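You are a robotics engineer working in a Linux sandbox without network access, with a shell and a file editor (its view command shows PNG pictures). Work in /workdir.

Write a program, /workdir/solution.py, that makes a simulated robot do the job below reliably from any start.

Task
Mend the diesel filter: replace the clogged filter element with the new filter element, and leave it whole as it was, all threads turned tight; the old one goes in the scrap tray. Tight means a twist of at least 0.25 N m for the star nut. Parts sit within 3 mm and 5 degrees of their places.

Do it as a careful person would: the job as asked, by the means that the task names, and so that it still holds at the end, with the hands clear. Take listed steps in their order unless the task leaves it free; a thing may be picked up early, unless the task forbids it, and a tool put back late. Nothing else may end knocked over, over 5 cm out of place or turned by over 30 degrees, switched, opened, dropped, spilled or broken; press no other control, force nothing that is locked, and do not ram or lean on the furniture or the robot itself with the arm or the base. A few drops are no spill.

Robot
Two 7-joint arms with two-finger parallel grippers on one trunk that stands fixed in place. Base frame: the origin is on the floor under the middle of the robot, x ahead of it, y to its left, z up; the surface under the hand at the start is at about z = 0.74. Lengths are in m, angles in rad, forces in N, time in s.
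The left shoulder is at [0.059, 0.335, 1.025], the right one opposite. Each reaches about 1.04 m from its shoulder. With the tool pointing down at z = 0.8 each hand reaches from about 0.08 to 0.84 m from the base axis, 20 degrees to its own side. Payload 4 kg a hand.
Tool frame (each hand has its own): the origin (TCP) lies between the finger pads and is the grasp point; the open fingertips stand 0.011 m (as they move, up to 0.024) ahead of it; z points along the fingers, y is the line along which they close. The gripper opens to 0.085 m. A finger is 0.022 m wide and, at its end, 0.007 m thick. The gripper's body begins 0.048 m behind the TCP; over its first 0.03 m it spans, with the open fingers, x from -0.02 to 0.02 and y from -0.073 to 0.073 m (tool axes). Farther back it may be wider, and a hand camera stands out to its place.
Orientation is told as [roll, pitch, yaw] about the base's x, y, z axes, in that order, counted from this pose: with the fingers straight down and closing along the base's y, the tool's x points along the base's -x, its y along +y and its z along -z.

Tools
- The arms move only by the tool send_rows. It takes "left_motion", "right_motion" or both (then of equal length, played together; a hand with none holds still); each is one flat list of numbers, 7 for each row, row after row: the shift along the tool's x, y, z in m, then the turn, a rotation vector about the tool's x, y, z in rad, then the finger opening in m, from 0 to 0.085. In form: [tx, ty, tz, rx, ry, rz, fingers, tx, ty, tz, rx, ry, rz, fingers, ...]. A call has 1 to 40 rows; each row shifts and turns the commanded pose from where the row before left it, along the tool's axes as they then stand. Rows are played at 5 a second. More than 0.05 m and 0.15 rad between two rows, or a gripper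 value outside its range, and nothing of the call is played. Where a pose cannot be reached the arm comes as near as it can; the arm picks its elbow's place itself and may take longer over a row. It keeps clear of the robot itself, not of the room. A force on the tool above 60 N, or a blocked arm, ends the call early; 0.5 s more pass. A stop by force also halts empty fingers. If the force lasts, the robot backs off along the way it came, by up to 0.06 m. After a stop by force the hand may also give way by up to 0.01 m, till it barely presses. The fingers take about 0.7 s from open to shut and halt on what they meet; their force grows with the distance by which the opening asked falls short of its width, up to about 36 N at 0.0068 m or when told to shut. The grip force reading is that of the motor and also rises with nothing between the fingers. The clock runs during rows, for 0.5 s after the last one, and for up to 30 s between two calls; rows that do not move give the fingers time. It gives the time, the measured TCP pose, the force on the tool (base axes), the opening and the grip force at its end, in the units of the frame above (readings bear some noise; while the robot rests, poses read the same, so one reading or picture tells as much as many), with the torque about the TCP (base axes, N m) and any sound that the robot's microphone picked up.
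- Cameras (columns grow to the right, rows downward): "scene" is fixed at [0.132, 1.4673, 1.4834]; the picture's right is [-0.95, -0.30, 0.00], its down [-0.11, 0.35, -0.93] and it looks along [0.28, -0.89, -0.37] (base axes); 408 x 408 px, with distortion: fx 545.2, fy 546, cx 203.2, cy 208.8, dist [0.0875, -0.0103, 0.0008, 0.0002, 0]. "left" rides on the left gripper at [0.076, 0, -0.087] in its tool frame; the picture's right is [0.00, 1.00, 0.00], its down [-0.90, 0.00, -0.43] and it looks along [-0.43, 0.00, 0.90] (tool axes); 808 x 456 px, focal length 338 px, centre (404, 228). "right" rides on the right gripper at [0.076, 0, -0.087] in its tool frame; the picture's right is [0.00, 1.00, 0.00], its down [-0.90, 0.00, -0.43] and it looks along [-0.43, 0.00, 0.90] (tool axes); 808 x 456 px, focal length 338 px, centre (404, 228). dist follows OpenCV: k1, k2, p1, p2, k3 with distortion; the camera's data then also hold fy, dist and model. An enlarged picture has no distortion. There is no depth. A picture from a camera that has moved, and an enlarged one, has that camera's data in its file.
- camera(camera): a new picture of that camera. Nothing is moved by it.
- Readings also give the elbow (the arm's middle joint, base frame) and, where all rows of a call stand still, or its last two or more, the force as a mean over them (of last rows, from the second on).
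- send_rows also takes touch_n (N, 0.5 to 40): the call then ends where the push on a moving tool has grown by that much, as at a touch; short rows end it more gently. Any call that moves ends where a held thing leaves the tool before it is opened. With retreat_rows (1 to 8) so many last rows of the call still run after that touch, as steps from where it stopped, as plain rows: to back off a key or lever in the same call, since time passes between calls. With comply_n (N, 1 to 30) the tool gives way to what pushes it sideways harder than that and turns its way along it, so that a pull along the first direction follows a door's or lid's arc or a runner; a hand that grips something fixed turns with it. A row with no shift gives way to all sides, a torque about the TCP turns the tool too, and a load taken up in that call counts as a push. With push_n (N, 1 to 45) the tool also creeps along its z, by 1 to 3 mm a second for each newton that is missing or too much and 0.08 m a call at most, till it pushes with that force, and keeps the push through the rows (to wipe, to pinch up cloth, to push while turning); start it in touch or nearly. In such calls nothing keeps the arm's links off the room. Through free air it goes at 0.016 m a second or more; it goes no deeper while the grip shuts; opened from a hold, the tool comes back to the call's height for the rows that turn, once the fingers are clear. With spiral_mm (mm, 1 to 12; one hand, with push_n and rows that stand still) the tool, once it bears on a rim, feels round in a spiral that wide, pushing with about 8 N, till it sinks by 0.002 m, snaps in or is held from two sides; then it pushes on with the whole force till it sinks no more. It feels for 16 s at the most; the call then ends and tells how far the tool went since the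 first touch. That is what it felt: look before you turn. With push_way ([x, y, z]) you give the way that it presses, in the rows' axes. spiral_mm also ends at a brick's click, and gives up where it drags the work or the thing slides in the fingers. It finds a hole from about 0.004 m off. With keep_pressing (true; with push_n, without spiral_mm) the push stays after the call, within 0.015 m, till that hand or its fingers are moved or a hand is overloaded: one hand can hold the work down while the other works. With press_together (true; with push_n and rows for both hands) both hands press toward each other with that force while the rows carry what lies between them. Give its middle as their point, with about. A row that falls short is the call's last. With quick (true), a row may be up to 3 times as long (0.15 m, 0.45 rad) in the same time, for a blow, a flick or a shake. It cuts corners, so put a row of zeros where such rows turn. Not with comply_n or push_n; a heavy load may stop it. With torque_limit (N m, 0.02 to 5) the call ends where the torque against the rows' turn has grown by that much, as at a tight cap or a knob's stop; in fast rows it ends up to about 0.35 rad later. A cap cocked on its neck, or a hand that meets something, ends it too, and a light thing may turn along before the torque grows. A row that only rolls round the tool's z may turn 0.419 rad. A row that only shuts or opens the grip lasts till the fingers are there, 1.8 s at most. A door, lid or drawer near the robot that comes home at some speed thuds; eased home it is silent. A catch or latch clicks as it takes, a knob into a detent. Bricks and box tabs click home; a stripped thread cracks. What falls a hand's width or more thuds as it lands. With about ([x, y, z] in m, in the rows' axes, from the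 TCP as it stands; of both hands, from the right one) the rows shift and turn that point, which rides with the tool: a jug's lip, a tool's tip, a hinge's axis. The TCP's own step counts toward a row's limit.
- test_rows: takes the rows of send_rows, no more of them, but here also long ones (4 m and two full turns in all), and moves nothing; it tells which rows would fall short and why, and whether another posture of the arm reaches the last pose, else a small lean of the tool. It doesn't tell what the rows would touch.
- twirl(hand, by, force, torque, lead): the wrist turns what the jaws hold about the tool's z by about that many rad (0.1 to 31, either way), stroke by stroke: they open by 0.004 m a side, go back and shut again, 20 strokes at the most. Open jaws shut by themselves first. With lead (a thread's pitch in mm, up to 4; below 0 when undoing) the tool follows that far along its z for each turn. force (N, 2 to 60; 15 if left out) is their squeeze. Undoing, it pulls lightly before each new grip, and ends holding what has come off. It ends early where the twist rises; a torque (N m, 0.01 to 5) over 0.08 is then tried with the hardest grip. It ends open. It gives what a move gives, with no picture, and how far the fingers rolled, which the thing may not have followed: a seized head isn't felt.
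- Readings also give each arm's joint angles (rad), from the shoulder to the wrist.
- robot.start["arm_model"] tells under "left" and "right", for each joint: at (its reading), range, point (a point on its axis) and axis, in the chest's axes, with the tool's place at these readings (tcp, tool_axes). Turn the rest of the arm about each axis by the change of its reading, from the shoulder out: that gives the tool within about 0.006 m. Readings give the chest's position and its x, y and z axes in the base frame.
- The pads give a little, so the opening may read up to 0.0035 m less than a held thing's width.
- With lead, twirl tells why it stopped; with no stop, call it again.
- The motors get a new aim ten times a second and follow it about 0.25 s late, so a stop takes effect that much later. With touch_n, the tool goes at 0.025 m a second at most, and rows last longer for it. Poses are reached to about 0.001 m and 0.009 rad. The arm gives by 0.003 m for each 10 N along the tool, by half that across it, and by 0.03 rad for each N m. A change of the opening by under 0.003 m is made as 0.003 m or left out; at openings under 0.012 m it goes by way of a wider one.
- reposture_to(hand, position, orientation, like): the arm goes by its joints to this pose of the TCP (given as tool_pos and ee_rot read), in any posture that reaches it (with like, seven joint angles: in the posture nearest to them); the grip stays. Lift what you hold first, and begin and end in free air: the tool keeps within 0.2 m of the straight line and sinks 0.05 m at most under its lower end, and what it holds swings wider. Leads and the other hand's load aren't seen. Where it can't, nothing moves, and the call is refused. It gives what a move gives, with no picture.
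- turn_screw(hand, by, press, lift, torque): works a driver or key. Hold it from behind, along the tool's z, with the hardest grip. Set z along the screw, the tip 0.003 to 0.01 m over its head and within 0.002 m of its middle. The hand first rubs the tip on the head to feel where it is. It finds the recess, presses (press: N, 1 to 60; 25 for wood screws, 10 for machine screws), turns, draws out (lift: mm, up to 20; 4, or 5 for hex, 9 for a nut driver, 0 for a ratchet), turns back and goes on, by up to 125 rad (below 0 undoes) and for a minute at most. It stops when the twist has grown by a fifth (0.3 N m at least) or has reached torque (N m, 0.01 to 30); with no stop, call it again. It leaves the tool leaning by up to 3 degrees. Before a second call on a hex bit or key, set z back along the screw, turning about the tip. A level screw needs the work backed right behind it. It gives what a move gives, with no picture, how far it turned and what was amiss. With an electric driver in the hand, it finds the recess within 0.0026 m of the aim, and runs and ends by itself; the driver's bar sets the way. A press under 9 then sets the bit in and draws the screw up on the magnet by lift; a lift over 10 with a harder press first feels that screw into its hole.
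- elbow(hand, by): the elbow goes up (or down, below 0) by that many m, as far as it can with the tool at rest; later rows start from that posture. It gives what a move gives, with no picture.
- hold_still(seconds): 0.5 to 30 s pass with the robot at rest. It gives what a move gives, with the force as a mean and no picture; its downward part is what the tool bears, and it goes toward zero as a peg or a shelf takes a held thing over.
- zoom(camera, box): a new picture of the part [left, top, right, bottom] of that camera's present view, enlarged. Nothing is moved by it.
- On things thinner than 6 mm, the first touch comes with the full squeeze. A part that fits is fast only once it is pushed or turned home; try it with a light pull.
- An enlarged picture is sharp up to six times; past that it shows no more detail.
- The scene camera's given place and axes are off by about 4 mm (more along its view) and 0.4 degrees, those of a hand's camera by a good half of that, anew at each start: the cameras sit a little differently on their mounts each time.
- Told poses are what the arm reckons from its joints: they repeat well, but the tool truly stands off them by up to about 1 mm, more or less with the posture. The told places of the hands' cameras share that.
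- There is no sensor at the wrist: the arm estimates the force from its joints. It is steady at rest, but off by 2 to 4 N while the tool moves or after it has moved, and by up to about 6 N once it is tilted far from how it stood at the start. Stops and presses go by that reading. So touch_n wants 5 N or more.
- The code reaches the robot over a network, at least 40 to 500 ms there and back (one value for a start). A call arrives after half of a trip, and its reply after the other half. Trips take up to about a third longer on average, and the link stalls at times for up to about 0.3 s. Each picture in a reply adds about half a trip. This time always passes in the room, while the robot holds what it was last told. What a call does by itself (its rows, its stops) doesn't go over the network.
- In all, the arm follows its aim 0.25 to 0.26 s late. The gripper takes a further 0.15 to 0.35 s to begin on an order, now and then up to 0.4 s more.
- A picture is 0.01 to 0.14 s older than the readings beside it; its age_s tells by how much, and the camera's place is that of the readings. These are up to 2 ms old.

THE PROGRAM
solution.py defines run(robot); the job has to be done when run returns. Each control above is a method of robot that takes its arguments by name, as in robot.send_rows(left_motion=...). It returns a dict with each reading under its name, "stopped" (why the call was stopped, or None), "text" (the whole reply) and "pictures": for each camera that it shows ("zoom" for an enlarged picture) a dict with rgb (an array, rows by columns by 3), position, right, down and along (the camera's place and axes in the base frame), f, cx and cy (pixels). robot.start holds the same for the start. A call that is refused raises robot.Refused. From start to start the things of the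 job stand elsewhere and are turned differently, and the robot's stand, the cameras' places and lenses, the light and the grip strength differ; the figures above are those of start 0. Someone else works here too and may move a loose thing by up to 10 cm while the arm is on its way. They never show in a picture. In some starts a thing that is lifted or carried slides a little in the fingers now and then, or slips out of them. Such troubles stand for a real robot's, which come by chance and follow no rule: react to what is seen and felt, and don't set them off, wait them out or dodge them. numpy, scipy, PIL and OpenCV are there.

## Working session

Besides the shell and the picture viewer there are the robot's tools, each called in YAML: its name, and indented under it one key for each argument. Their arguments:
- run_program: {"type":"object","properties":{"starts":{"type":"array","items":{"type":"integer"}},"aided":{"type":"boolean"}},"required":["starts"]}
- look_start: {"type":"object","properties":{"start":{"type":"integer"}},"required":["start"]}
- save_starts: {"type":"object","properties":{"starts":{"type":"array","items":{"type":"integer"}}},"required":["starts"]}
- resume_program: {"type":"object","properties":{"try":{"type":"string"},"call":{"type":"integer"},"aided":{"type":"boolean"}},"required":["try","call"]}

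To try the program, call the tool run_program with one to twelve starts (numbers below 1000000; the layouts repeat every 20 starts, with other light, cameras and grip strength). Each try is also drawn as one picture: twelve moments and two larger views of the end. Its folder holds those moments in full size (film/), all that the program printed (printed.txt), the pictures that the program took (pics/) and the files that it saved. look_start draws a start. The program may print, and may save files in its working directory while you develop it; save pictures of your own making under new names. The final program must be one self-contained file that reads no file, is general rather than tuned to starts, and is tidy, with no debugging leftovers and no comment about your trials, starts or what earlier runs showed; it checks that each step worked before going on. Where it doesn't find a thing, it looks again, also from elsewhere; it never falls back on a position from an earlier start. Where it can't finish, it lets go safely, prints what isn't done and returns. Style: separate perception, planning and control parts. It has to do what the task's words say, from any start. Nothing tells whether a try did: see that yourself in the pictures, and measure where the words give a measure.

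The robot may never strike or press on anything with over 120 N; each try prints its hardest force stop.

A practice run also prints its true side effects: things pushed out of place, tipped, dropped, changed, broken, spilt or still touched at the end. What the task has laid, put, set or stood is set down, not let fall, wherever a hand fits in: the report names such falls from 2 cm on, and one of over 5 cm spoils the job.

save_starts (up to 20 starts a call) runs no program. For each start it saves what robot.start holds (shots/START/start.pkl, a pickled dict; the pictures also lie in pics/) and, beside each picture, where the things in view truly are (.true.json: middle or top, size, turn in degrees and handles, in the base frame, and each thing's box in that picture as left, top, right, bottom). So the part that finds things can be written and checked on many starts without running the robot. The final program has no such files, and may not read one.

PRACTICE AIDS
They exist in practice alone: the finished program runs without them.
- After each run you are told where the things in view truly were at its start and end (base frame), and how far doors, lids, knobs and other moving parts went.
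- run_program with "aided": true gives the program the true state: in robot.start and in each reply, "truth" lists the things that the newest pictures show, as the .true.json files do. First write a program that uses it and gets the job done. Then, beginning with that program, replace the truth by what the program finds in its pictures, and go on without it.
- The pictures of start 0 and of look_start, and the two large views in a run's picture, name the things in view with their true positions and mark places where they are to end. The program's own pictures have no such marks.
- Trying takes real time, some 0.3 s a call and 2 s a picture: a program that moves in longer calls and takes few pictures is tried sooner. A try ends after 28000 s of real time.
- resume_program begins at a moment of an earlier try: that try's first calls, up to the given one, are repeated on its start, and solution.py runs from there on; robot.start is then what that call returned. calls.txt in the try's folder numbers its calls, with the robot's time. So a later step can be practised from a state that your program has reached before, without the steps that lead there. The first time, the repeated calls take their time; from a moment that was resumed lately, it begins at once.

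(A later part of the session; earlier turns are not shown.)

run_program:
  starts: [0,3,4,18]
  aided: true

```text
start 0: the program ran to its end; ended at 715 s after 368 calls; force stops 0; side effects: none; picture: runs/012_start0/film.png
truly, at the start (base frame, m): new filter element middle [0.512, 0.211, 0.792], turned 2.0 degrees; filter dome middle [0.585, 0.07, 0.863], turned -90.0 degrees; star nut middle [0.585, 0.069, 0.918], turned -90.0 degrees; filter scrap top [0.585, -0.195, 0.756], turned -90.0 degrees; diesel filter bowl middle [0.585, 0.07, 0.834], turned -90.0 degrees; filter job board middle [0.655, 0.07, 0.746], turned -90.0 degrees
truly, at the end (base frame, m): new filter element middle [0.581, 0.054, 0.818], turned -23.0 degrees; filter dome middle [0.581, 0.053, 0.863], turned -103.0 degrees; star nut middle [0.582, 0.053, 0.918], turned 24.0 degrees; clogged filter element middle [0.58, -0.19, 0.796], turned -108.0 degrees; filter scrap top [0.584, -0.196, 0.756], turned -90.0 degrees; diesel filter bowl middle [0.581, 0.053, 0.834], turned -102.0 degrees; filter job board middle [0.655, 0.069, 0.746], turned -90.0 degrees; scrap tray middle [0.584, -0.196, 0.767], turned -90.0 degrees; diesel filter leaflet middle [0.935, 0.07, 0.873], turned -90.0 degrees
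Stopped: the star nut is tight before it is down on the dome. Not done: screw the star nut tight; check that the clogged element is still in the tray.

start 3: the program ran to its end; ended at 1078 s after 673 calls; force stops 0; side effects: none; picture: runs/012_start3/film.png
truly, at the start (base frame, m): new filter element middle [0.45, 0.252, 0.792], turned -79.0 degrees; filter dome middle [0.535, 0.02, 0.863], turned -90.0 degrees; star nut middle [0.535, 0.019, 0.918], turned -90.0 degrees; filter scrap top [0.535, -0.245, 0.756], turned -90.0 degrees; scrap tray middle [0.535, -0.245, 0.767], turned -90.0 degrees; diesel filter bowl middle [0.535, 0.02, 0.834], turned -90.0 degrees; filter job board middle [0.605, 0.02, 0.746], turned -90.0 degrees
truly, at the end (base frame, m): new filter element middle [0.523, 0.022, 0.818], turned -138.0 degrees; filter dome middle [0.524, 0.022, 0.863], turned -128.0 degrees; star nut middle [0.524, 0.021, 0.918], turned -24.0 degrees; clogged filter element middle [0.528, -0.24, 0.796], turned -103.0 degrees; filter scrap top [0.534, -0.245, 0.756], turned -90.0 degrees; diesel filter bowl middle [0.523, 0.022, 0.834], turned -128.0 degrees; filter job board middle [0.604, 0.02, 0.746], turned -90.0 degrees; scrap tray middle [0.534, -0.245, 0.767], turned -90.0 degrees; diesel filter leaflet middle [0.883, 0.017, 0.873], turned -90.0 degrees
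Trying again: the star nut isn't between the fingers.
Stopped: the star nut is tight before it is down on the dome. Not done: screw the star nut tight; check that the clogged element is still in the tray.

start 4: the program ran to its end; ended at 503 s after 284 calls; force stops 6, the hardest at 92 N; side effects: none; picture: runs/012_start4/film.png
truly, at the start (base frame, m): new filter element middle [0.58, 0.223, 0.792], turned 7.0 degrees; filter dome middle [0.635, 0.02, 0.863], turned -90.0 degrees; star nut middle [0.635, 0.02, 0.918], turned -90.0 degrees; filter scrap top [0.635, -0.245, 0.756], turned -90.0 degrees
truly, at the end (base frame, m): new filter element middle [0.637, 0.021, 0.818], turned -16.0 degrees; pressure plate middle [0.637, 0.02, 0.864], turned -90.0 degrees; filter spring middle [0.638, 0.02, 0.875], turned -90.0 degrees; filter dome middle [0.637, 0.02, 0.863], turned -93.0 degrees; star nut middle [0.345, -0.041, 0.755], turned 177.0 degrees; clogged filter element middle [0.636, -0.243, 0.796], turned -106.0 degrees; filter scrap top [0.636, -0.245, 0.756], turned -90.0 degrees; diesel filter bowl middle [0.637, 0.02, 0.834], turned -90.0 degrees; filter job board middle [0.705, 0.02, 0.746], turned -90.0 degrees; scrap tray middle [0.636, -0.245, 0.767], turned -90.0 degrees
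Trying again: the part slipped out of the fingers.
Trying again: the fingers met something on the way to the new element.
Trying again: the dome stuck on the stud.
Trying again: stopped in row 5 (left hand): the force on the tool passed its limit at 74 N (the readings are from after the stop); the commanded pose is now the measured one.
Trying again: stopped in row 5 (left hand): the force on the tool passed its limit at 92 N (the readings are from after the stop); the commanded pose is now the measured one.
Trying again: stopped in row 5 (left hand): the force on the tool passed its limit at 82 N (the readings are from after the stop); the commanded pose is now the measured one.
Trying again: stopped in row 5 (left hand): the force on the tool passed its limit at 85 N (the readings are from after the stop); the commanded pose is now the measured one.
Trying again: stopped in row 5 (left hand): the force on the tool passed its limit at 79 N (the readings are from after the stop); the commanded pose is now the measured one.
Trying again: stopped in row 5 (left hand): the force on the tool passed its limit at 85 N (the readings are from after the stop); the commanded pose is now the measured one.
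Stopped: stopped in row 5 (left hand): the force on the tool passed its limit at 85 N (the readings are from after the stop); the commanded pose is now the measured one. Not done: screw the star nut tight; check that the clogged element is still in the tray.

start 18: the program ran to its end; ended at 847 s after 409 calls; force stops 0; side effects: none; picture: runs/012_start18/film.png
truly, at the start (base frame, m): new filter element middle [0.589, 0.23, 0.792], turned 152.0 degrees; filter dome middle [0.585, 0.07, 0.863], turned -90.0 degrees; star nut middle [0.585, 0.069, 0.918], turned -90.0 degrees; filter scrap top [0.585, -0.195, 0.756], turned -90.0 degrees; diesel filter bowl middle [0.585, 0.07, 0.834], turned -90.0 degrees; filter job board middle [0.655, 0.07, 0.746], turned -90.0 degrees
truly, at the end (base frame, m): new filter element middle [0.583, 0.071, 0.818], turned 150.0 degrees; filter dome middle [0.583, 0.071, 0.863], turned -101.0 degrees; star nut middle [0.583, 0.072, 0.918], turned 22.0 degrees; clogged filter element middle [0.567, -0.188, 0.796], turned -103.0 degrees; filter scrap top [0.592, -0.195, 0.756], turned -91.0 degrees; scrap tray middle [0.592, -0.195, 0.767], turned -91.0 degrees; diesel filter bowl middle [0.583, 0.072, 0.834], turned -102.0 degrees; filter job board middle [0.655, 0.07, 0.746], turned -90.0 degrees
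The filter is mended.
```

```bash
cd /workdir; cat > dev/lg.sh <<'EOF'
#!/bin/bash
# lg.sh RUN from to : compact log between call numbers
awk -v a=$2 -v b=$3 '/^[0-9]+ /{n=$1} n>=a && n<=b' /workdir/runs/$1/log.txt | sed -E 's#/look/look##; s#^([0-9]+ t[0-9]+)/[0-9]+#\1#; s#[a-z_/]*/([a-z_]+/[a-z_]+/[a-z_]+)#\1#; s#0\.([0-9]{3,4})#.\1#g; s#stopped in row ([0-9]+) \(left hand\): #STOP\1 #; s#the force on the tool changed by as much as was asked#touch#; s#\(the readings are from after the stop\)##; s# r (-?\.00[0-9] ){2}# r #; s#^ +#  #' | cut -c1-${4:-190}
EOF
chmod +x dev/lg.sh; dev/lg.sh 012_start18 0 130
```

```text
  T new element .589 0.23 .752 152.0 0
  T dome .585 0.07 .821 -90.0 0
  T star nut .585 .069 .906 -90.0 0
  T scrap tray .585 -.195 .756 -90.0 0
  T filter bowl .585 0.07 .752 -90.0 0
  T board .655 0.07 0.74 -90.0 0
  locate filter bowl 0.9s .5873 .0719 .7460 yaw 0.3 lean 0.0 moved 87.3 -28.1 -6.0 m 0.82 err 2.3 1.9 -6.0
1 t3 survey/move 8  p .2796 -.3479 1.1506 r -.800 F 0.3 0.2 -0.1 Mz 0.08 w .0852 j7 2.325
2 t12 survey/travel/move 36  p .6073 .0734 .9750 r -1.505 F -0.9 -1.4 0.2 Mz -0.16 w .0852 j7 -2.011
3 zoom #1 survey
  locate filter bowl 0.4s .5855 .0680 .7480 yaw 0.2 lean 0.0 moved -1.8 -3.9 -4.0 m 0.89 err 0.5 -2.0 -4.0
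4 t17 survey/travel/move 17  p .5965 .0896 .9952 r 2.672 F 0.5 -2.7 0.4 Mz -0.02 w .0852 j7 -.058
5 zoom #2 survey
  locate filter bowl 0.5s .5818 .0711 .7481 yaw 0.1 lean 0.0 moved -5.5 -0.9 -3.9 m 0.83 err -3.2 1.1 -3.9
6 t22 survey/travel/move 17  p .5765 .0885 .9744 r .577 F 0.1 -2.6 0.7 Mz 0.03 w .0852 j7 1.803
7 zoom #3 survey
  locate filter bowl 0.5s .5865 .0733 .7481 yaw 0.1 lean 0.0 moved -0.8 1.3 -3.9 m 0.81 err 1.5 3.3 -3.9
  locate star nut 0.2s .5849 .0708 .9055 yaw -18.3 lean 0.0 moved 0.5 -0.0 -0.5 m 0.65 err -0.1 1.8 -0.5
  locate board 0.6s .6530 .0699 .7383 yaw -0.4 lean 0.0 moved 68.6 -1.0 -1.7 m 0.89 err -2.0 -0.1 -1.7
  locate new element 0.2s .5910 .2303 .7453 yaw -0.0 lean 0.0 moved 6.6 159.4 5.3 m 0.74 err 2.0 0.3 -6.7
  locate new element 0.2s .5872 .2295 .7520 yaw -0.0 lean 0.0 moved 2.8 158.7 -0.0 m 0.77 err -1.8 -0.5 -0.0
  locate scrap tray 0.7s .5845 -.2012 .7444 yaw -0.2 lean 0.0 moved 0.1 -272.1 4.4 m 0.98 err -0.5 -6.2 -11.6
  locate scrap tray 0.6s .5833 -.1982 .7477 yaw -0.2 lean 0.0 moved -1.1 -269.1 -4.3 m 0.94 err -1.7 -3.2 -8.3
8 t30 hover_over/travel/move 18  p .5853 .0717 .9802 r 2.826 F 0.1 0.0 0.3 Mz -0.07 w .0852 j7 -.243
9 t32 pick/hover_over/set_fingers 1  p .5853 .0719 .9799 r 2.824 F 0.0 -0.1 0.1 Mz -0.07 w .0624 j7 -.241
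10 zoom #4 hover_over/sight/glance
  locate star nut 0.3s .5845 .0707 .9060 yaw -18.4 lean 0.0 moved 0.1 -0.2 0.0 m 0.91 err -0.5 1.7 0.0
11 t38 hover_over/travel/move 22  p .5849 .0691 .9795 r -.009 F -0.5 0.9 -1.3 Mz -0.11 w .0624 j7 2.335
12 zoom #5 hover_over/sight/glance
  locate star nut 0.3s .5845 .0705 .9056 yaw -18.4 lean 0.0 moved 0.0 -0.1 -0.5 m 0.79 err -0.5 1.5 -0.4
13 t40 grip_nut/lower_round/move 1  p .5845 .0693 .9793 r -.007 F -0.2 0.2 -1.3 Mz -0.12 w .0624 j7 2.334
14 t43 lower_round/lower_to/feel 12 {'touch_n': 6.0} p .5853 .0692 .9344 r -.007 F 0.6 -0.6 -0.1 Mz 0.04 w .0624 j7 2.304
15 zoom #6 grip_nut/close_on/glance
  locate star nut 0.3s .5847 .0708 .9055 yaw -18.3 lean 0.0 moved 0.2 0.2 -0.1 m 0.80 err -0.3 1.8 -0.5
16 t45 close_on/settle/move 2  p .5853 .0689 .9348 r -.007 F 0.6 -0.7 -0.2 Mz 0.03 w .0624 j7 2.304
17 t46 close_on/settle/move 2  p .5850 .0699 .9351 r -.007 F 0.6 -0.5 -0.1 Mz 0.01 w .0624 j7 2.304
18 t48 close_on/settle/move 2  p .5850 .0699 .9350 r -.007 F 0.5 -0.5 -0.1 Mz 0.01 w .0624 j7 2.304
19 t49 close_on/settle/move 2  p .5840 .0698 .9351 r -.007 F 1.3 -1.2 -0.5 Mz -0.11 w .0624 j7 2.302
20 t51 grip_nut/close_on/set_fingers 1  p .5842 .0695 .9351 r -.005 F -1.3 1.9 1.7 Mz -0.26 w .0396 j7 2.302
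21 t60 unscrew/turn_nut/roll 39  p .5842 .0708 .9360 r -1.267 F 2.4 -1.9 3.8 Mz -0.11 w .0396 j7 -2.189
22 t61 grip_nut/release/set_fingers 1  p .5831 .0704 .9349 r -1.262 F 0.5 -0.9 1.9 Mz -0.11 w .062 j7 -2.194
23 t67 unscrew/grip_nut/roll 13  p .5839 .0699 .9348 r -.012 F -0.3 -1.6 0.2 Mz -0.13 w .062 j7 2.196
24 zoom #7 grip_nut/close_on/glance
  T star nut .584 0.07 .907 -162.0 0
  locate star nut 0.3s .5846 .0706 .9065 yaw -90.2 lean 0.0 moved -1.0 -0.1 0.1 m 0.84 err 0.6 0.6 -0.5
25 t69 close_on/settle/move 2  p .5850 .0697 .9350 r -.009 F -1.0 -1.9 1.1 Mz -0.11 w .062 j7 2.194
26 t70 close_on/settle/move 2  p .5850 .0697 .9351 r -.009 F -1.0 -2.0 1.2 Mz -0.11 w .062 j7 2.194
27 t71 close_on/settle/move 2  p .5845 .0686 .9347 r -.009 F -1.1 -2.0 0.5 Mz 0.07 w .062 j7 2.185
28 t73 close_on/settle/move 2  p .5845 .0687 .9351 r -.009 F -0.8 -1.7 0.6 Mz 0.07 w .062 j7 2.185
29 t75 grip_nut/close_on/set_fingers 1  p .5847 .0694 .9353 r -.007 F -0.8 -1.8 1.3 Mz -0.08 w .0396 j7 2.185
30 t84 unscrew/turn_nut/roll 39  p .5843 .0704 .9366 r -1.264 F 3.0 -3.4 2.0 Mz -0.02 w .0396 j7 -2.347
31 t85 grip_nut/release/set_fingers 1  p .5833 .0700 .9353 r -1.264 F 0.1 -1.1 1.2 Mz 0.0 w .062 j7 -2.349
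32 t90 unscrew/grip_nut/roll 13  p .5845 .0690 .9348 r -.012 F -2.0 -2.1 0.0 Mz 0.04 w .062 j7 2.131
33 zoom #8 grip_nut/close_on/glance
  T star nut .585 .071 .908 126.0 0
  locate star nut 0.3s .5846 .0706 .9077 yaw -162.3 lean 0.0 moved -0.9 -0.3 -0.1 m 0.82 err -0.4 -0.4 -0.3
34 t93 close_on/settle/move 2  p .5856 .0693 .9349 r -.011 F -1.6 -2.8 0.0 Mz -0.07 w .062 j7 2.133
35 t94 close_on/settle/move 2  p .5845 .0690 .9351 r -.011 F -0.9 -1.8 0.1 Mz 0.04 w .062 j7 2.129
36 t96 grip_nut/close_on/set_fingers 1  p .5846 .0694 .9353 r -.011 F -0.6 -0.2 0.3 Mz 0.09 w .0396 j7 2.129
37 t104 unscrew/turn_nut/roll 39  p .5842 .0705 .9364 r -1.267 F 1.6 -2.6 3.9 Mz -0.17 w .0396 j7 -2.45
38 t106 grip_nut/release/set_fingers 1  p .5831 .0701 .9353 r -1.267 F -1.0 0.0 1.5 Mz 0.19 w .062 j7 -2.452
39 t111 unscrew/grip_nut/roll 13  p .5850 .0687 .9347 r -.010 F 0.8 -1.8 1.5 Mz -0.06 w .062 j7 2.122
40 zoom #9 grip_nut/close_on/glance
  T star nut .585 .071 .909 54.0 0
  locate star nut 0.3s .5847 .0707 .9086 yaw 125.7 lean 0.0 moved -0.8 -0.2 -0.1 m 0.80 err -0.3 -0.3 -0.4
41 t114 close_on/settle/move 2  p .5854 .0688 .9348 r -.012 F -0.8 -1.2 0.7 Mz -0.05 w .062 j7 2.124
42 t115 close_on/settle/move 2  p .5853 .0689 .9349 r -.012 F -0.7 -1.3 0.7 Mz -0.04 w .062 j7 2.124
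43 t116 close_on/settle/move 2  p .5841 .0696 .9353 r -.012 F 0.3 -0.6 1.1 Mz -0.12 w .062 j7 2.121
44 t117 close_on/settle/move 2  p .5841 .0696 .9352 r -.012 F 0.3 -0.6 1.0 Mz -0.11 w .062 j7 2.121
45 t119 grip_nut/close_on/set_fingers 1  p .5846 .0694 .9353 r -.012 F 0.0 -0.3 2.3 Mz -0.09 w .0396 j7 2.122
46 t128 unscrew/turn_nut/roll 39  p .5843 .0704 .9360 r -1.272 F 0.5 -1.6 2.1 Mz 0.03 w .0396 j7 -2.464
47 t129 grip_nut/release/set_fingers 1  p .5837 .0710 .9345 r -1.272 F 0.8 -0.3 0.7 Mz -0.03 w .062 j7 -2.464
48 t135 unscrew/grip_nut/roll 13  p .5852 .0701 .9355 r -.014 F -0.3 -2.2 1.1 Mz -0.02 w .062 j7 2.121
49 zoom #10 grip_nut/close_on/glance
  T star nut .586 0.07 0.91 -18.0 0
  locate star nut 0.3s .5846 .0708 .9095 yaw 53.5 lean 0.0 moved -1.0 0.1 0.2 m 0.79 err -1.4 0.8 -0.5
50 t137 close_on/settle/move 2  p .5851 .0700 .9354 r -.019 F -0.7 -2.4 1.2 Mz -0.05 w .062 j7 2.124
51 t138 close_on/settle/move 2  p .5854 .0691 .9353 r -.019 F -1.0 -2.4 0.2 Mz 0.01 w .062 j7 2.124
52 t139 close_on/settle/move 2  p .5842 .0688 .9356 r -.019 F -1.2 -2.0 0.5 Mz 0.08 w .062 j7 2.122
53 t140 close_on/settle/move 2  p .5841 .0698 .9353 r -.019 F -0.7 -2.3 0.8 Mz 0.09 w .062 j7 2.122
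54 t143 grip_nut/close_on/set_fingers 1  p .5841 .0697 .9356 r -.019 F -0.7 -2.2 0.9 Mz 0.09 w .0396 j7 2.122
55 t151 unscrew/turn_nut/roll 39  p .5841 .0711 .9366 r -1.276 F 2.5 -4.2 3.8 Mz -0.07 w .0396 j7 -2.477
56 t153 grip_nut/release/set_fingers 1  p .5839 .0711 .9352 r -1.276 F 0.1 -2.9 1.7 Mz 0.06 w .062 j7 -2.478
57 t159 unscrew/grip_nut/roll 13  p .5844 .0697 .9353 r -.026 F -0.1 -1.8 0.5 Mz -0.12 w .062 j7 2.115
58 zoom #11 grip_nut/close_on/glance
  T star nut .585 0.07 .911 -90.0 0
  locate star nut 0.3s .5844 .0709 .9105 yaw -18.4 lean 0.0 moved -1.1 -0.2 -0.1 m 0.81 err -0.6 0.9 -0.5
59 t161 close_on/settle/move 2  p .5844 .0697 .9349 r -.023 F -0.4 -2.5 1.3 Mz -0.04 w .062 j7 2.112
60 t163 grip_nut/close_on/set_fingers 1  p .5847 .0696 .9351 r -.017 F -0.7 -2.3 2.0 Mz -0.22 w .0396 j7 2.108
61 t171 unscrew/turn_nut/roll 39  p .5844 .0702 .9361 r -1.277 F 2.9 -2.3 1.7 Mz -0.01 w .0396 j7 -2.506
62 t173 grip_nut/release/set_fingers 1  p .5844 .0702 .9361 r -1.274 F 0.0 -1.5 0.2 Mz 0.16 w .062 j7 -2.508
63 t179 unscrew/grip_nut/roll 13  p .5851 .0697 .9349 r -.021 F -1.9 -1.6 0.0 Mz -0.11 w .062 j7 2.11
64 zoom #12 grip_nut/close_on/glance
  T star nut .584 0.07 .912 -162.0 0
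  locate star nut 0.3s .5845 .0710 .9115 yaw -90.4 lean 0.0 moved -1.1 0.2 0.0 m 0.81 err 0.5 1.0 -0.5
65 t181 close_on/settle/move 2  p .5850 .0698 .9348 r -.018 F -1.9 -1.7 -0.1 Mz -0.11 w .062 j7 2.105
66 t182 close_on/settle/move 2  p .5850 .0698 .9348 r -.018 F -1.7 -1.7 -0.1 Mz -0.12 w .062 j7 2.105
67 t184 close_on/settle/move 2  p .5841 .0694 .9350 r -.018 F -2.0 -1.2 0.3 Mz -0.02 w .062 j7 2.103
68 t186 grip_nut/close_on/set_fingers 1  p .5841 .0695 .9351 r -.025 F -3.9 0.9 0.9 Mz -0.09 w .0396 j7 2.11
69 t194 unscrew/turn_nut/roll 39  p .5840 .0709 .9358 r -1.278 F 2.1 -1.9 3.2 Mz -0.12 w .0396 j7 -2.525
70 t196 pick/unscrew/feel 5 {'touch_n': 5.0} p .5840 .0709 .9358 r -1.274 F 0.4 -1.8 1.3 Mz -0.09 w .0396 j7 -2.525 STOP4 touch
71 t197 pick/unscrew/move 1  p .5840 .0709 .9359 r -1.276 F 4.0 -3.4 -9.2 Mz -0.09 w .0396 j7 -2.525
72 t199 grip_nut/release/set_fingers 1  p .5840 .0709 .9359 r -1.276 F -0.4 -1.4 0.7 Mz -0.12 w .062 j7 -2.524
73 t205 unscrew/grip_nut/roll 13  p .5850 .0697 .9428 r -.025 F -1.1 -0.9 1.7 Mz 0.12 w .062 j7 2.114
74 zoom #13 grip_nut/close_on/glance
  T star nut .584 .071 .913 126.0 0
  locate star nut 0.3s .5846 .0710 .9125 yaw -162.2 lean 0.0 moved -0.7 0.1 0.3 m 0.81 err 0.6 -0.0 -0.5
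75 t207 close_on/settle/move 2  p .5848 .0698 .9424 r -.021 F -1.2 -1.4 1.7 Mz 0.13 w .062 j7 2.108
76 t209 grip_nut/close_on/set_fingers 1  p .5849 .0698 .9425 r -.023 F -1.0 -1.2 2.3 Mz 0.14 w 0.04 j7 2.11
77 t218 unscrew/turn_nut/roll 39  p .5840 .0700 .9432 r -1.278 F 0.8 1.5 1.1 Mz 0.01 w 0.04 j7 -2.538
78 t220 pick/unscrew/feel 5 {'touch_n': 5.0} p .5842 .0702 .9494 r -1.279 F -0.5 -1.2 0.1 Mz -0.15 w 0.04 j7 -2.532
79 t220 pick/draw_off_stud/feel 1 {'touch_n': 12.0} p .5838 .0704 .9548 r -1.279 F -0.1 -1.4 1.6 Mz -0.13 w 0.04 j7 -2.529
80 t223 carry/travel/move 1  p .5838 .0704 .9592 r -1.279 F 0.8 -1.2 1.4 Mz -0.12 w 0.04 j7 -2.527
81 t227 carry/travel/move 19  p .3659 .0757 .9595 r 2.410 F -2.0 -0.4 1.7 Mz -0.03 w 0.04 j7 -.599
82 t229 carry/travel/move 5  p .3658 .0759 .8691 r 2.412 F -1.5 -1.5 2.3 Mz -0.1 w 0.04 j7 -.731
83 zoom #14 set_down/sight_held/look
  T star nut .365 .075 .839 -95.0 0
  locate star nut 0.2s .3648 .0757 .8400 yaw -22.9 lean 0.0 moved -0.3 0.9 0.9 m 0.80 err -0.2 0.7 1.0
  locate star nut 0.0s .3646 .0759 .8398 yaw -22.9 lean 0.2 moved -0.2 0.2 -0.2 m 0.80 err -0.4 0.9 0.8
  locate_held star nut 0.2s .3646 .0759 .8398 yaw -22.9 lean 0.2 moved -0.5 1.1 0.8 m 0.80 err -0.4 0.9 0.8
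84 t231 carry/travel/move 2  p .3656 .0709 .8692 r 2.426 F -0.2 -1.8 2.0 Mz 0.1 w 0.04 j7 -.752
85 t238 set_down/lower_to/feel 29 {'touch_n': 6.0} p .3659 .0704 .7697 r 2.426 F 0.4 1.7 2.3 Mz 0.04 w 0.04 j7 -.929 STOP27 touch
86 t239 set_down/release/set_fingers 1  p .3662 .0705 .7697 r 2.426 F 0.6 1.6 1.6 Mz 0.03 w .0624 j7 -.929
87 t241 park/set_down/move 5  p .3657 .0706 .8298 r 2.426 F 0.5 -2.5 -0.4 Mz 0.01 w .0624 j7 -.808
88 zoom #15 park/sight/glance
  T star nut .366 .069 0.74 -94.0 0
  locate star nut 0.2s .3651 .0702 .7407 yaw -22.2 lean 0.0 moved 0.3 0.2 0.3 m 0.61 err -0.9 1.2 0.7
89 t244 hover_over/travel/move 5  p .3651 .0708 .9702 r 2.426 F -1.1 -1.2 -0.5 Mz -0.14 w .0624 j7 -.602
90 t246 hover_over/travel/move 8  p .5840 .0697 .9800 r 2.672 F -0.6 -2.0 0.0 Mz 0.1 w .0624 j7 -.412
91 t248 pick/hover_over/set_fingers 1  p .5840 .0700 .9801 r 2.674 F -0.7 -2.1 -0.2 Mz 0.1 w .0532 j7 -.412
92 zoom #16 hover_over/sight/glance
  locate dome 0.1s .5839 .0711 .8205 yaw -0.0 lean 0.0 moved -0.5 0.2 -0.5 m 0.72 err -1.1 1.1 -0.5
93 t250 pick/lower_round/move 2  p .5841 .0699 .9648 r 2.674 F -0.6 -2.5 1.3 Mz 0.0 w .0532 j7 -.422
94 t253 lower_round/lower_to/feel 12 {'touch_n': 6.0} p .5846 .0704 .9188 r 2.672 F 0.5 0.0 1.4 Mz -0.12 w .0532 j7 -.461
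95 zoom #17 pick/close_on/glance
  locate dome 0.1s .5841 .0711 .8206 yaw -0.0 lean 0.0 moved 0.2 -0.0 0.1 m 0.67 err -0.9 1.1 -0.4
96 t255 close_on/settle/move 2  p .5845 .0703 .9190 r 2.672 F 0.5 -0.1 1.5 Mz -0.12 w .0532 j7 -.463
97 t256 close_on/settle/move 2  p .5845 .0703 .9190 r 2.672 F 0.5 -0.1 1.5 Mz -0.12 w .0532 j7 -.463
98 t257 close_on/settle/move 2  p .5843 .0713 .9193 r 2.672 F 0.2 0.3 0.9 Mz -0.02 w .0532 j7 -.461
99 t259 pick/close_on/set_fingers 1  p .5843 .0712 .9193 r 2.672 F 0.1 -0.2 0.9 Mz -0.05 w .032 j7 -.461
100 t264 pick/draw_off_stud/feel 21 {'touch_n': 12.0} p .5836 .0708 1.0220 r 2.672 F -0.7 -2.1 -2.5 Mz -0.02 w .032 j7 -.374
101 t268 carry/travel/move 9  p .4245 .2304 1.0216 r 2.862 F 1.0 -1.6 -0.4 Mz -0.11 w .032 j7 -.478
102 t270 carry/travel/move 5  p .4247 .2307 .9380 r 2.862 F 0.0 -0.8 -2.8 Mz 0.06 w .032 j7 -.585
103 zoom #18 set_down/sight_held/look
  T dome .426 0.23 .839 -79.0 0
  locate dome 0.1s .4257 .2309 .8391 yaw 10.9 lean 0.6 moved 0.3 0.4 -0.2 m 0.77 err -0.3 0.9 0.1
  locate dome 0.0s .4256 .2309 .8393 yaw 10.9 lean 0.5 moved -0.1 -0.0 0.2 m 0.75 err -0.4 0.9 0.3
  locate_held dome 0.1s .4256 .2309 .8393 yaw 10.9 lean 0.5 moved 0.2 0.4 -0.0 m 0.75 err -0.4 0.9 0.3
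104 t272 carry/travel/move 2  p .4250 .2297 .9376 r 2.862 F -0.5 -1.3 -3.4 Mz 0.11 w .032 j7 -.586
105 t278 set_down/lower_to/feel 29 {'touch_n': 6.0} p .4258 .2297 .8383 r 2.862 F 1.3 0.1 -1.0 Mz 0.0 w .032 j7 -.754 STOP27 touch
106 t280 set_down/release/set_fingers 1  p .4257 .2297 .8383 r 2.862 F 0.9 0.0 0.1 Mz 0.01 w .0532 j7 -.754
107 t281 park/set_down/move 4  p .4246 .2300 .8979 r 2.862 F 1.2 -2.4 1.4 Mz -0.09 w .0532 j7 -.632
108 zoom #19 park/sight/glance
  T dome .427 .229 0.74 -79.0 0
  locate dome 0.2s .4260 .2303 .7401 yaw 10.9 lean 0.0 moved -0.6 0.4 0.6 m 0.82 err -1.0 1.3 0.1
109 t283 hover_over/travel/move 3  p .4245 .2300 .9704 r .000 .010 2.862 F 0.3 -1.7 -2.0 Mz -0.04 w .0532 j7 -.522
110 t286 hover_over/travel/move 7  p .5851 .0703 .9716 r 2.672 F 0.7 -1.8 1.3 Mz -0.03 w .0532 j7 -.407
111 t288 hover_over/travel/move 2  p .5851 .0707 .9422 r 2.672 F -0.6 0.3 0.0 Mz -0.01 w .0532 j7 -.428
112 t290 pick/hover_over/set_fingers 1  p .5849 .0703 .9423 r 2.672 F -0.8 0.2 0.3 Mz -0.14 w .0692 j7 -.428
113 zoom #20 hover_over/sight/glance
  T pressure plate .585 0.07 .858 -90.0 0
  T filter spring .585 0.07 .862 -90.0 0
  T clogged element .585 0.07 .778 -90.0 0
  locate pressure plate 0.1s .5843 .0711 .8578 yaw -0.0 lean 0.0 moved -0.1 0.2 -0.2 m 0.84 err -0.7 1.1 -0.2
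114 t292 pick/lower_round/move 2  p .5851 .0700 .9262 r 2.672 F -1.2 -2.3 2.0 Mz 0.08 w .0692 j7 -.438
115 t295 lower_round/lower_to/feel 12 {'touch_n': 6.0} p .5848 .0700 .8819 r 2.672 F -0.4 -1.7 3.5 Mz 0.14 w .0692 j7 -.475
116 zoom #21 pick/close_on/glance
  locate pressure plate 0.2s .5842 .0710 .8577 yaw -0.0 lean 0.0 moved -0.2 -0.1 -0.1 m 0.93 err -0.8 1.0 -0.3
117 t297 close_on/settle/move 2  p .5850 .0699 .8823 r 2.672 F -0.4 -1.7 3.5 Mz 0.14 w .0692 j7 -.475
118 t298 close_on/settle/move 2  p .5847 .0709 .8821 r 2.672 F -0.1 -2.4 2.5 Mz -0.04 w .0692 j7 -.475
119 t300 close_on/settle/move 2  p .5838 .0708 .8824 r 2.672 F 0.3 -2.2 1.7 Mz 0.05 w .0692 j7 -.476
120 t302 pick/close_on/set_fingers 1  p .5838 .0708 .8825 r 2.672 F 0.6 -2.3 1.3 Mz 0.08 w .048 j7 -.476
121 t305 pick/draw_off_stud/feel 14 {'touch_n': 12.0} p .5839 .0707 .9481 r 2.672 F 0.8 -0.5 0.8 Mz -0.02 w .048 j7 -.429
122 t308 carry/travel/move 1  p .5835 .0704 .9606 r 2.672 F -0.2 -2.9 -1.8 Mz 0.06 w .048 j7 -.417
123 t311 carry/travel/move 12  p .3247 -.0685 .9599 r 2.152 F 0.3 -1.1 1.2 Mz -0.01 w .048 j7 -.588
124 t313 carry/travel/move 5  p .3244 -.0688 .8649 r 2.147 F -0.5 -2.5 -1.3 Mz 0.02 w .048 j7 -.681
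125 zoom #22 set_down/sight_held/look
  T pressure plate .325 -0.07 0.84 -120.0 0
  T filter spring .325 -0.07 .844 -120.0 0
  locate pressure plate 0.1s .3245 -.0694 .8401 yaw -30.1 lean 0.1 moved -0.2 -0.3 0.0 m 0.83 err -0.5 0.6 0.1
  locate pressure plate 0.1s .3246 -.0696 .8402 yaw -30.1 lean 0.4 moved 0.1 -0.2 0.2 m 0.83 err -0.4 0.4 0.2
  locate_held pressure plate 0.2s .3246 -.0696 .8402 yaw -30.1 lean 0.4 moved -0.1 -0.5 0.2 m 0.83 err -0.4 0.4 0.2
126 t315 carry/travel/move 2  p .3243 -.0690 .8647 r 2.147 F -0.5 -2.7 -1.2 Mz 0.0 w .048 j7 -.681
127 t321 set_down/lower_to/feel 29 {'touch_n': 6.0} p .3251 -.0691 .7644 r 2.147 F 0.0 -2.0 1.9 Mz -0.05 w .048 j7 -.789 STOP27 touch
128 t322 set_down/release/set_fingers 1  p .3251 -.0691 .7644 r 2.147 F -0.2 -2.0 1.3 Mz -0.06 w .0696 j7 -.789
129 t324 park/set_down/move 5  p .3249 -.0685 .8246 r 2.147 F -0.6 -2.8 -0.7 Mz -0.02 w .0696 j7 -.712
130 zoom #23 park/sight/glance
  T pressure plate .326 -0.07 0.74 -120.0 0
  T filter spring .326 -0.07 .744 -120.0 0
  locate pressure plate 0.1s .3252 -.0694 .7397 yaw -30.1 lean 0.0 moved -0.1 0.5 -0.0 m 0.91 err -0.8 0.6 -0.3
```

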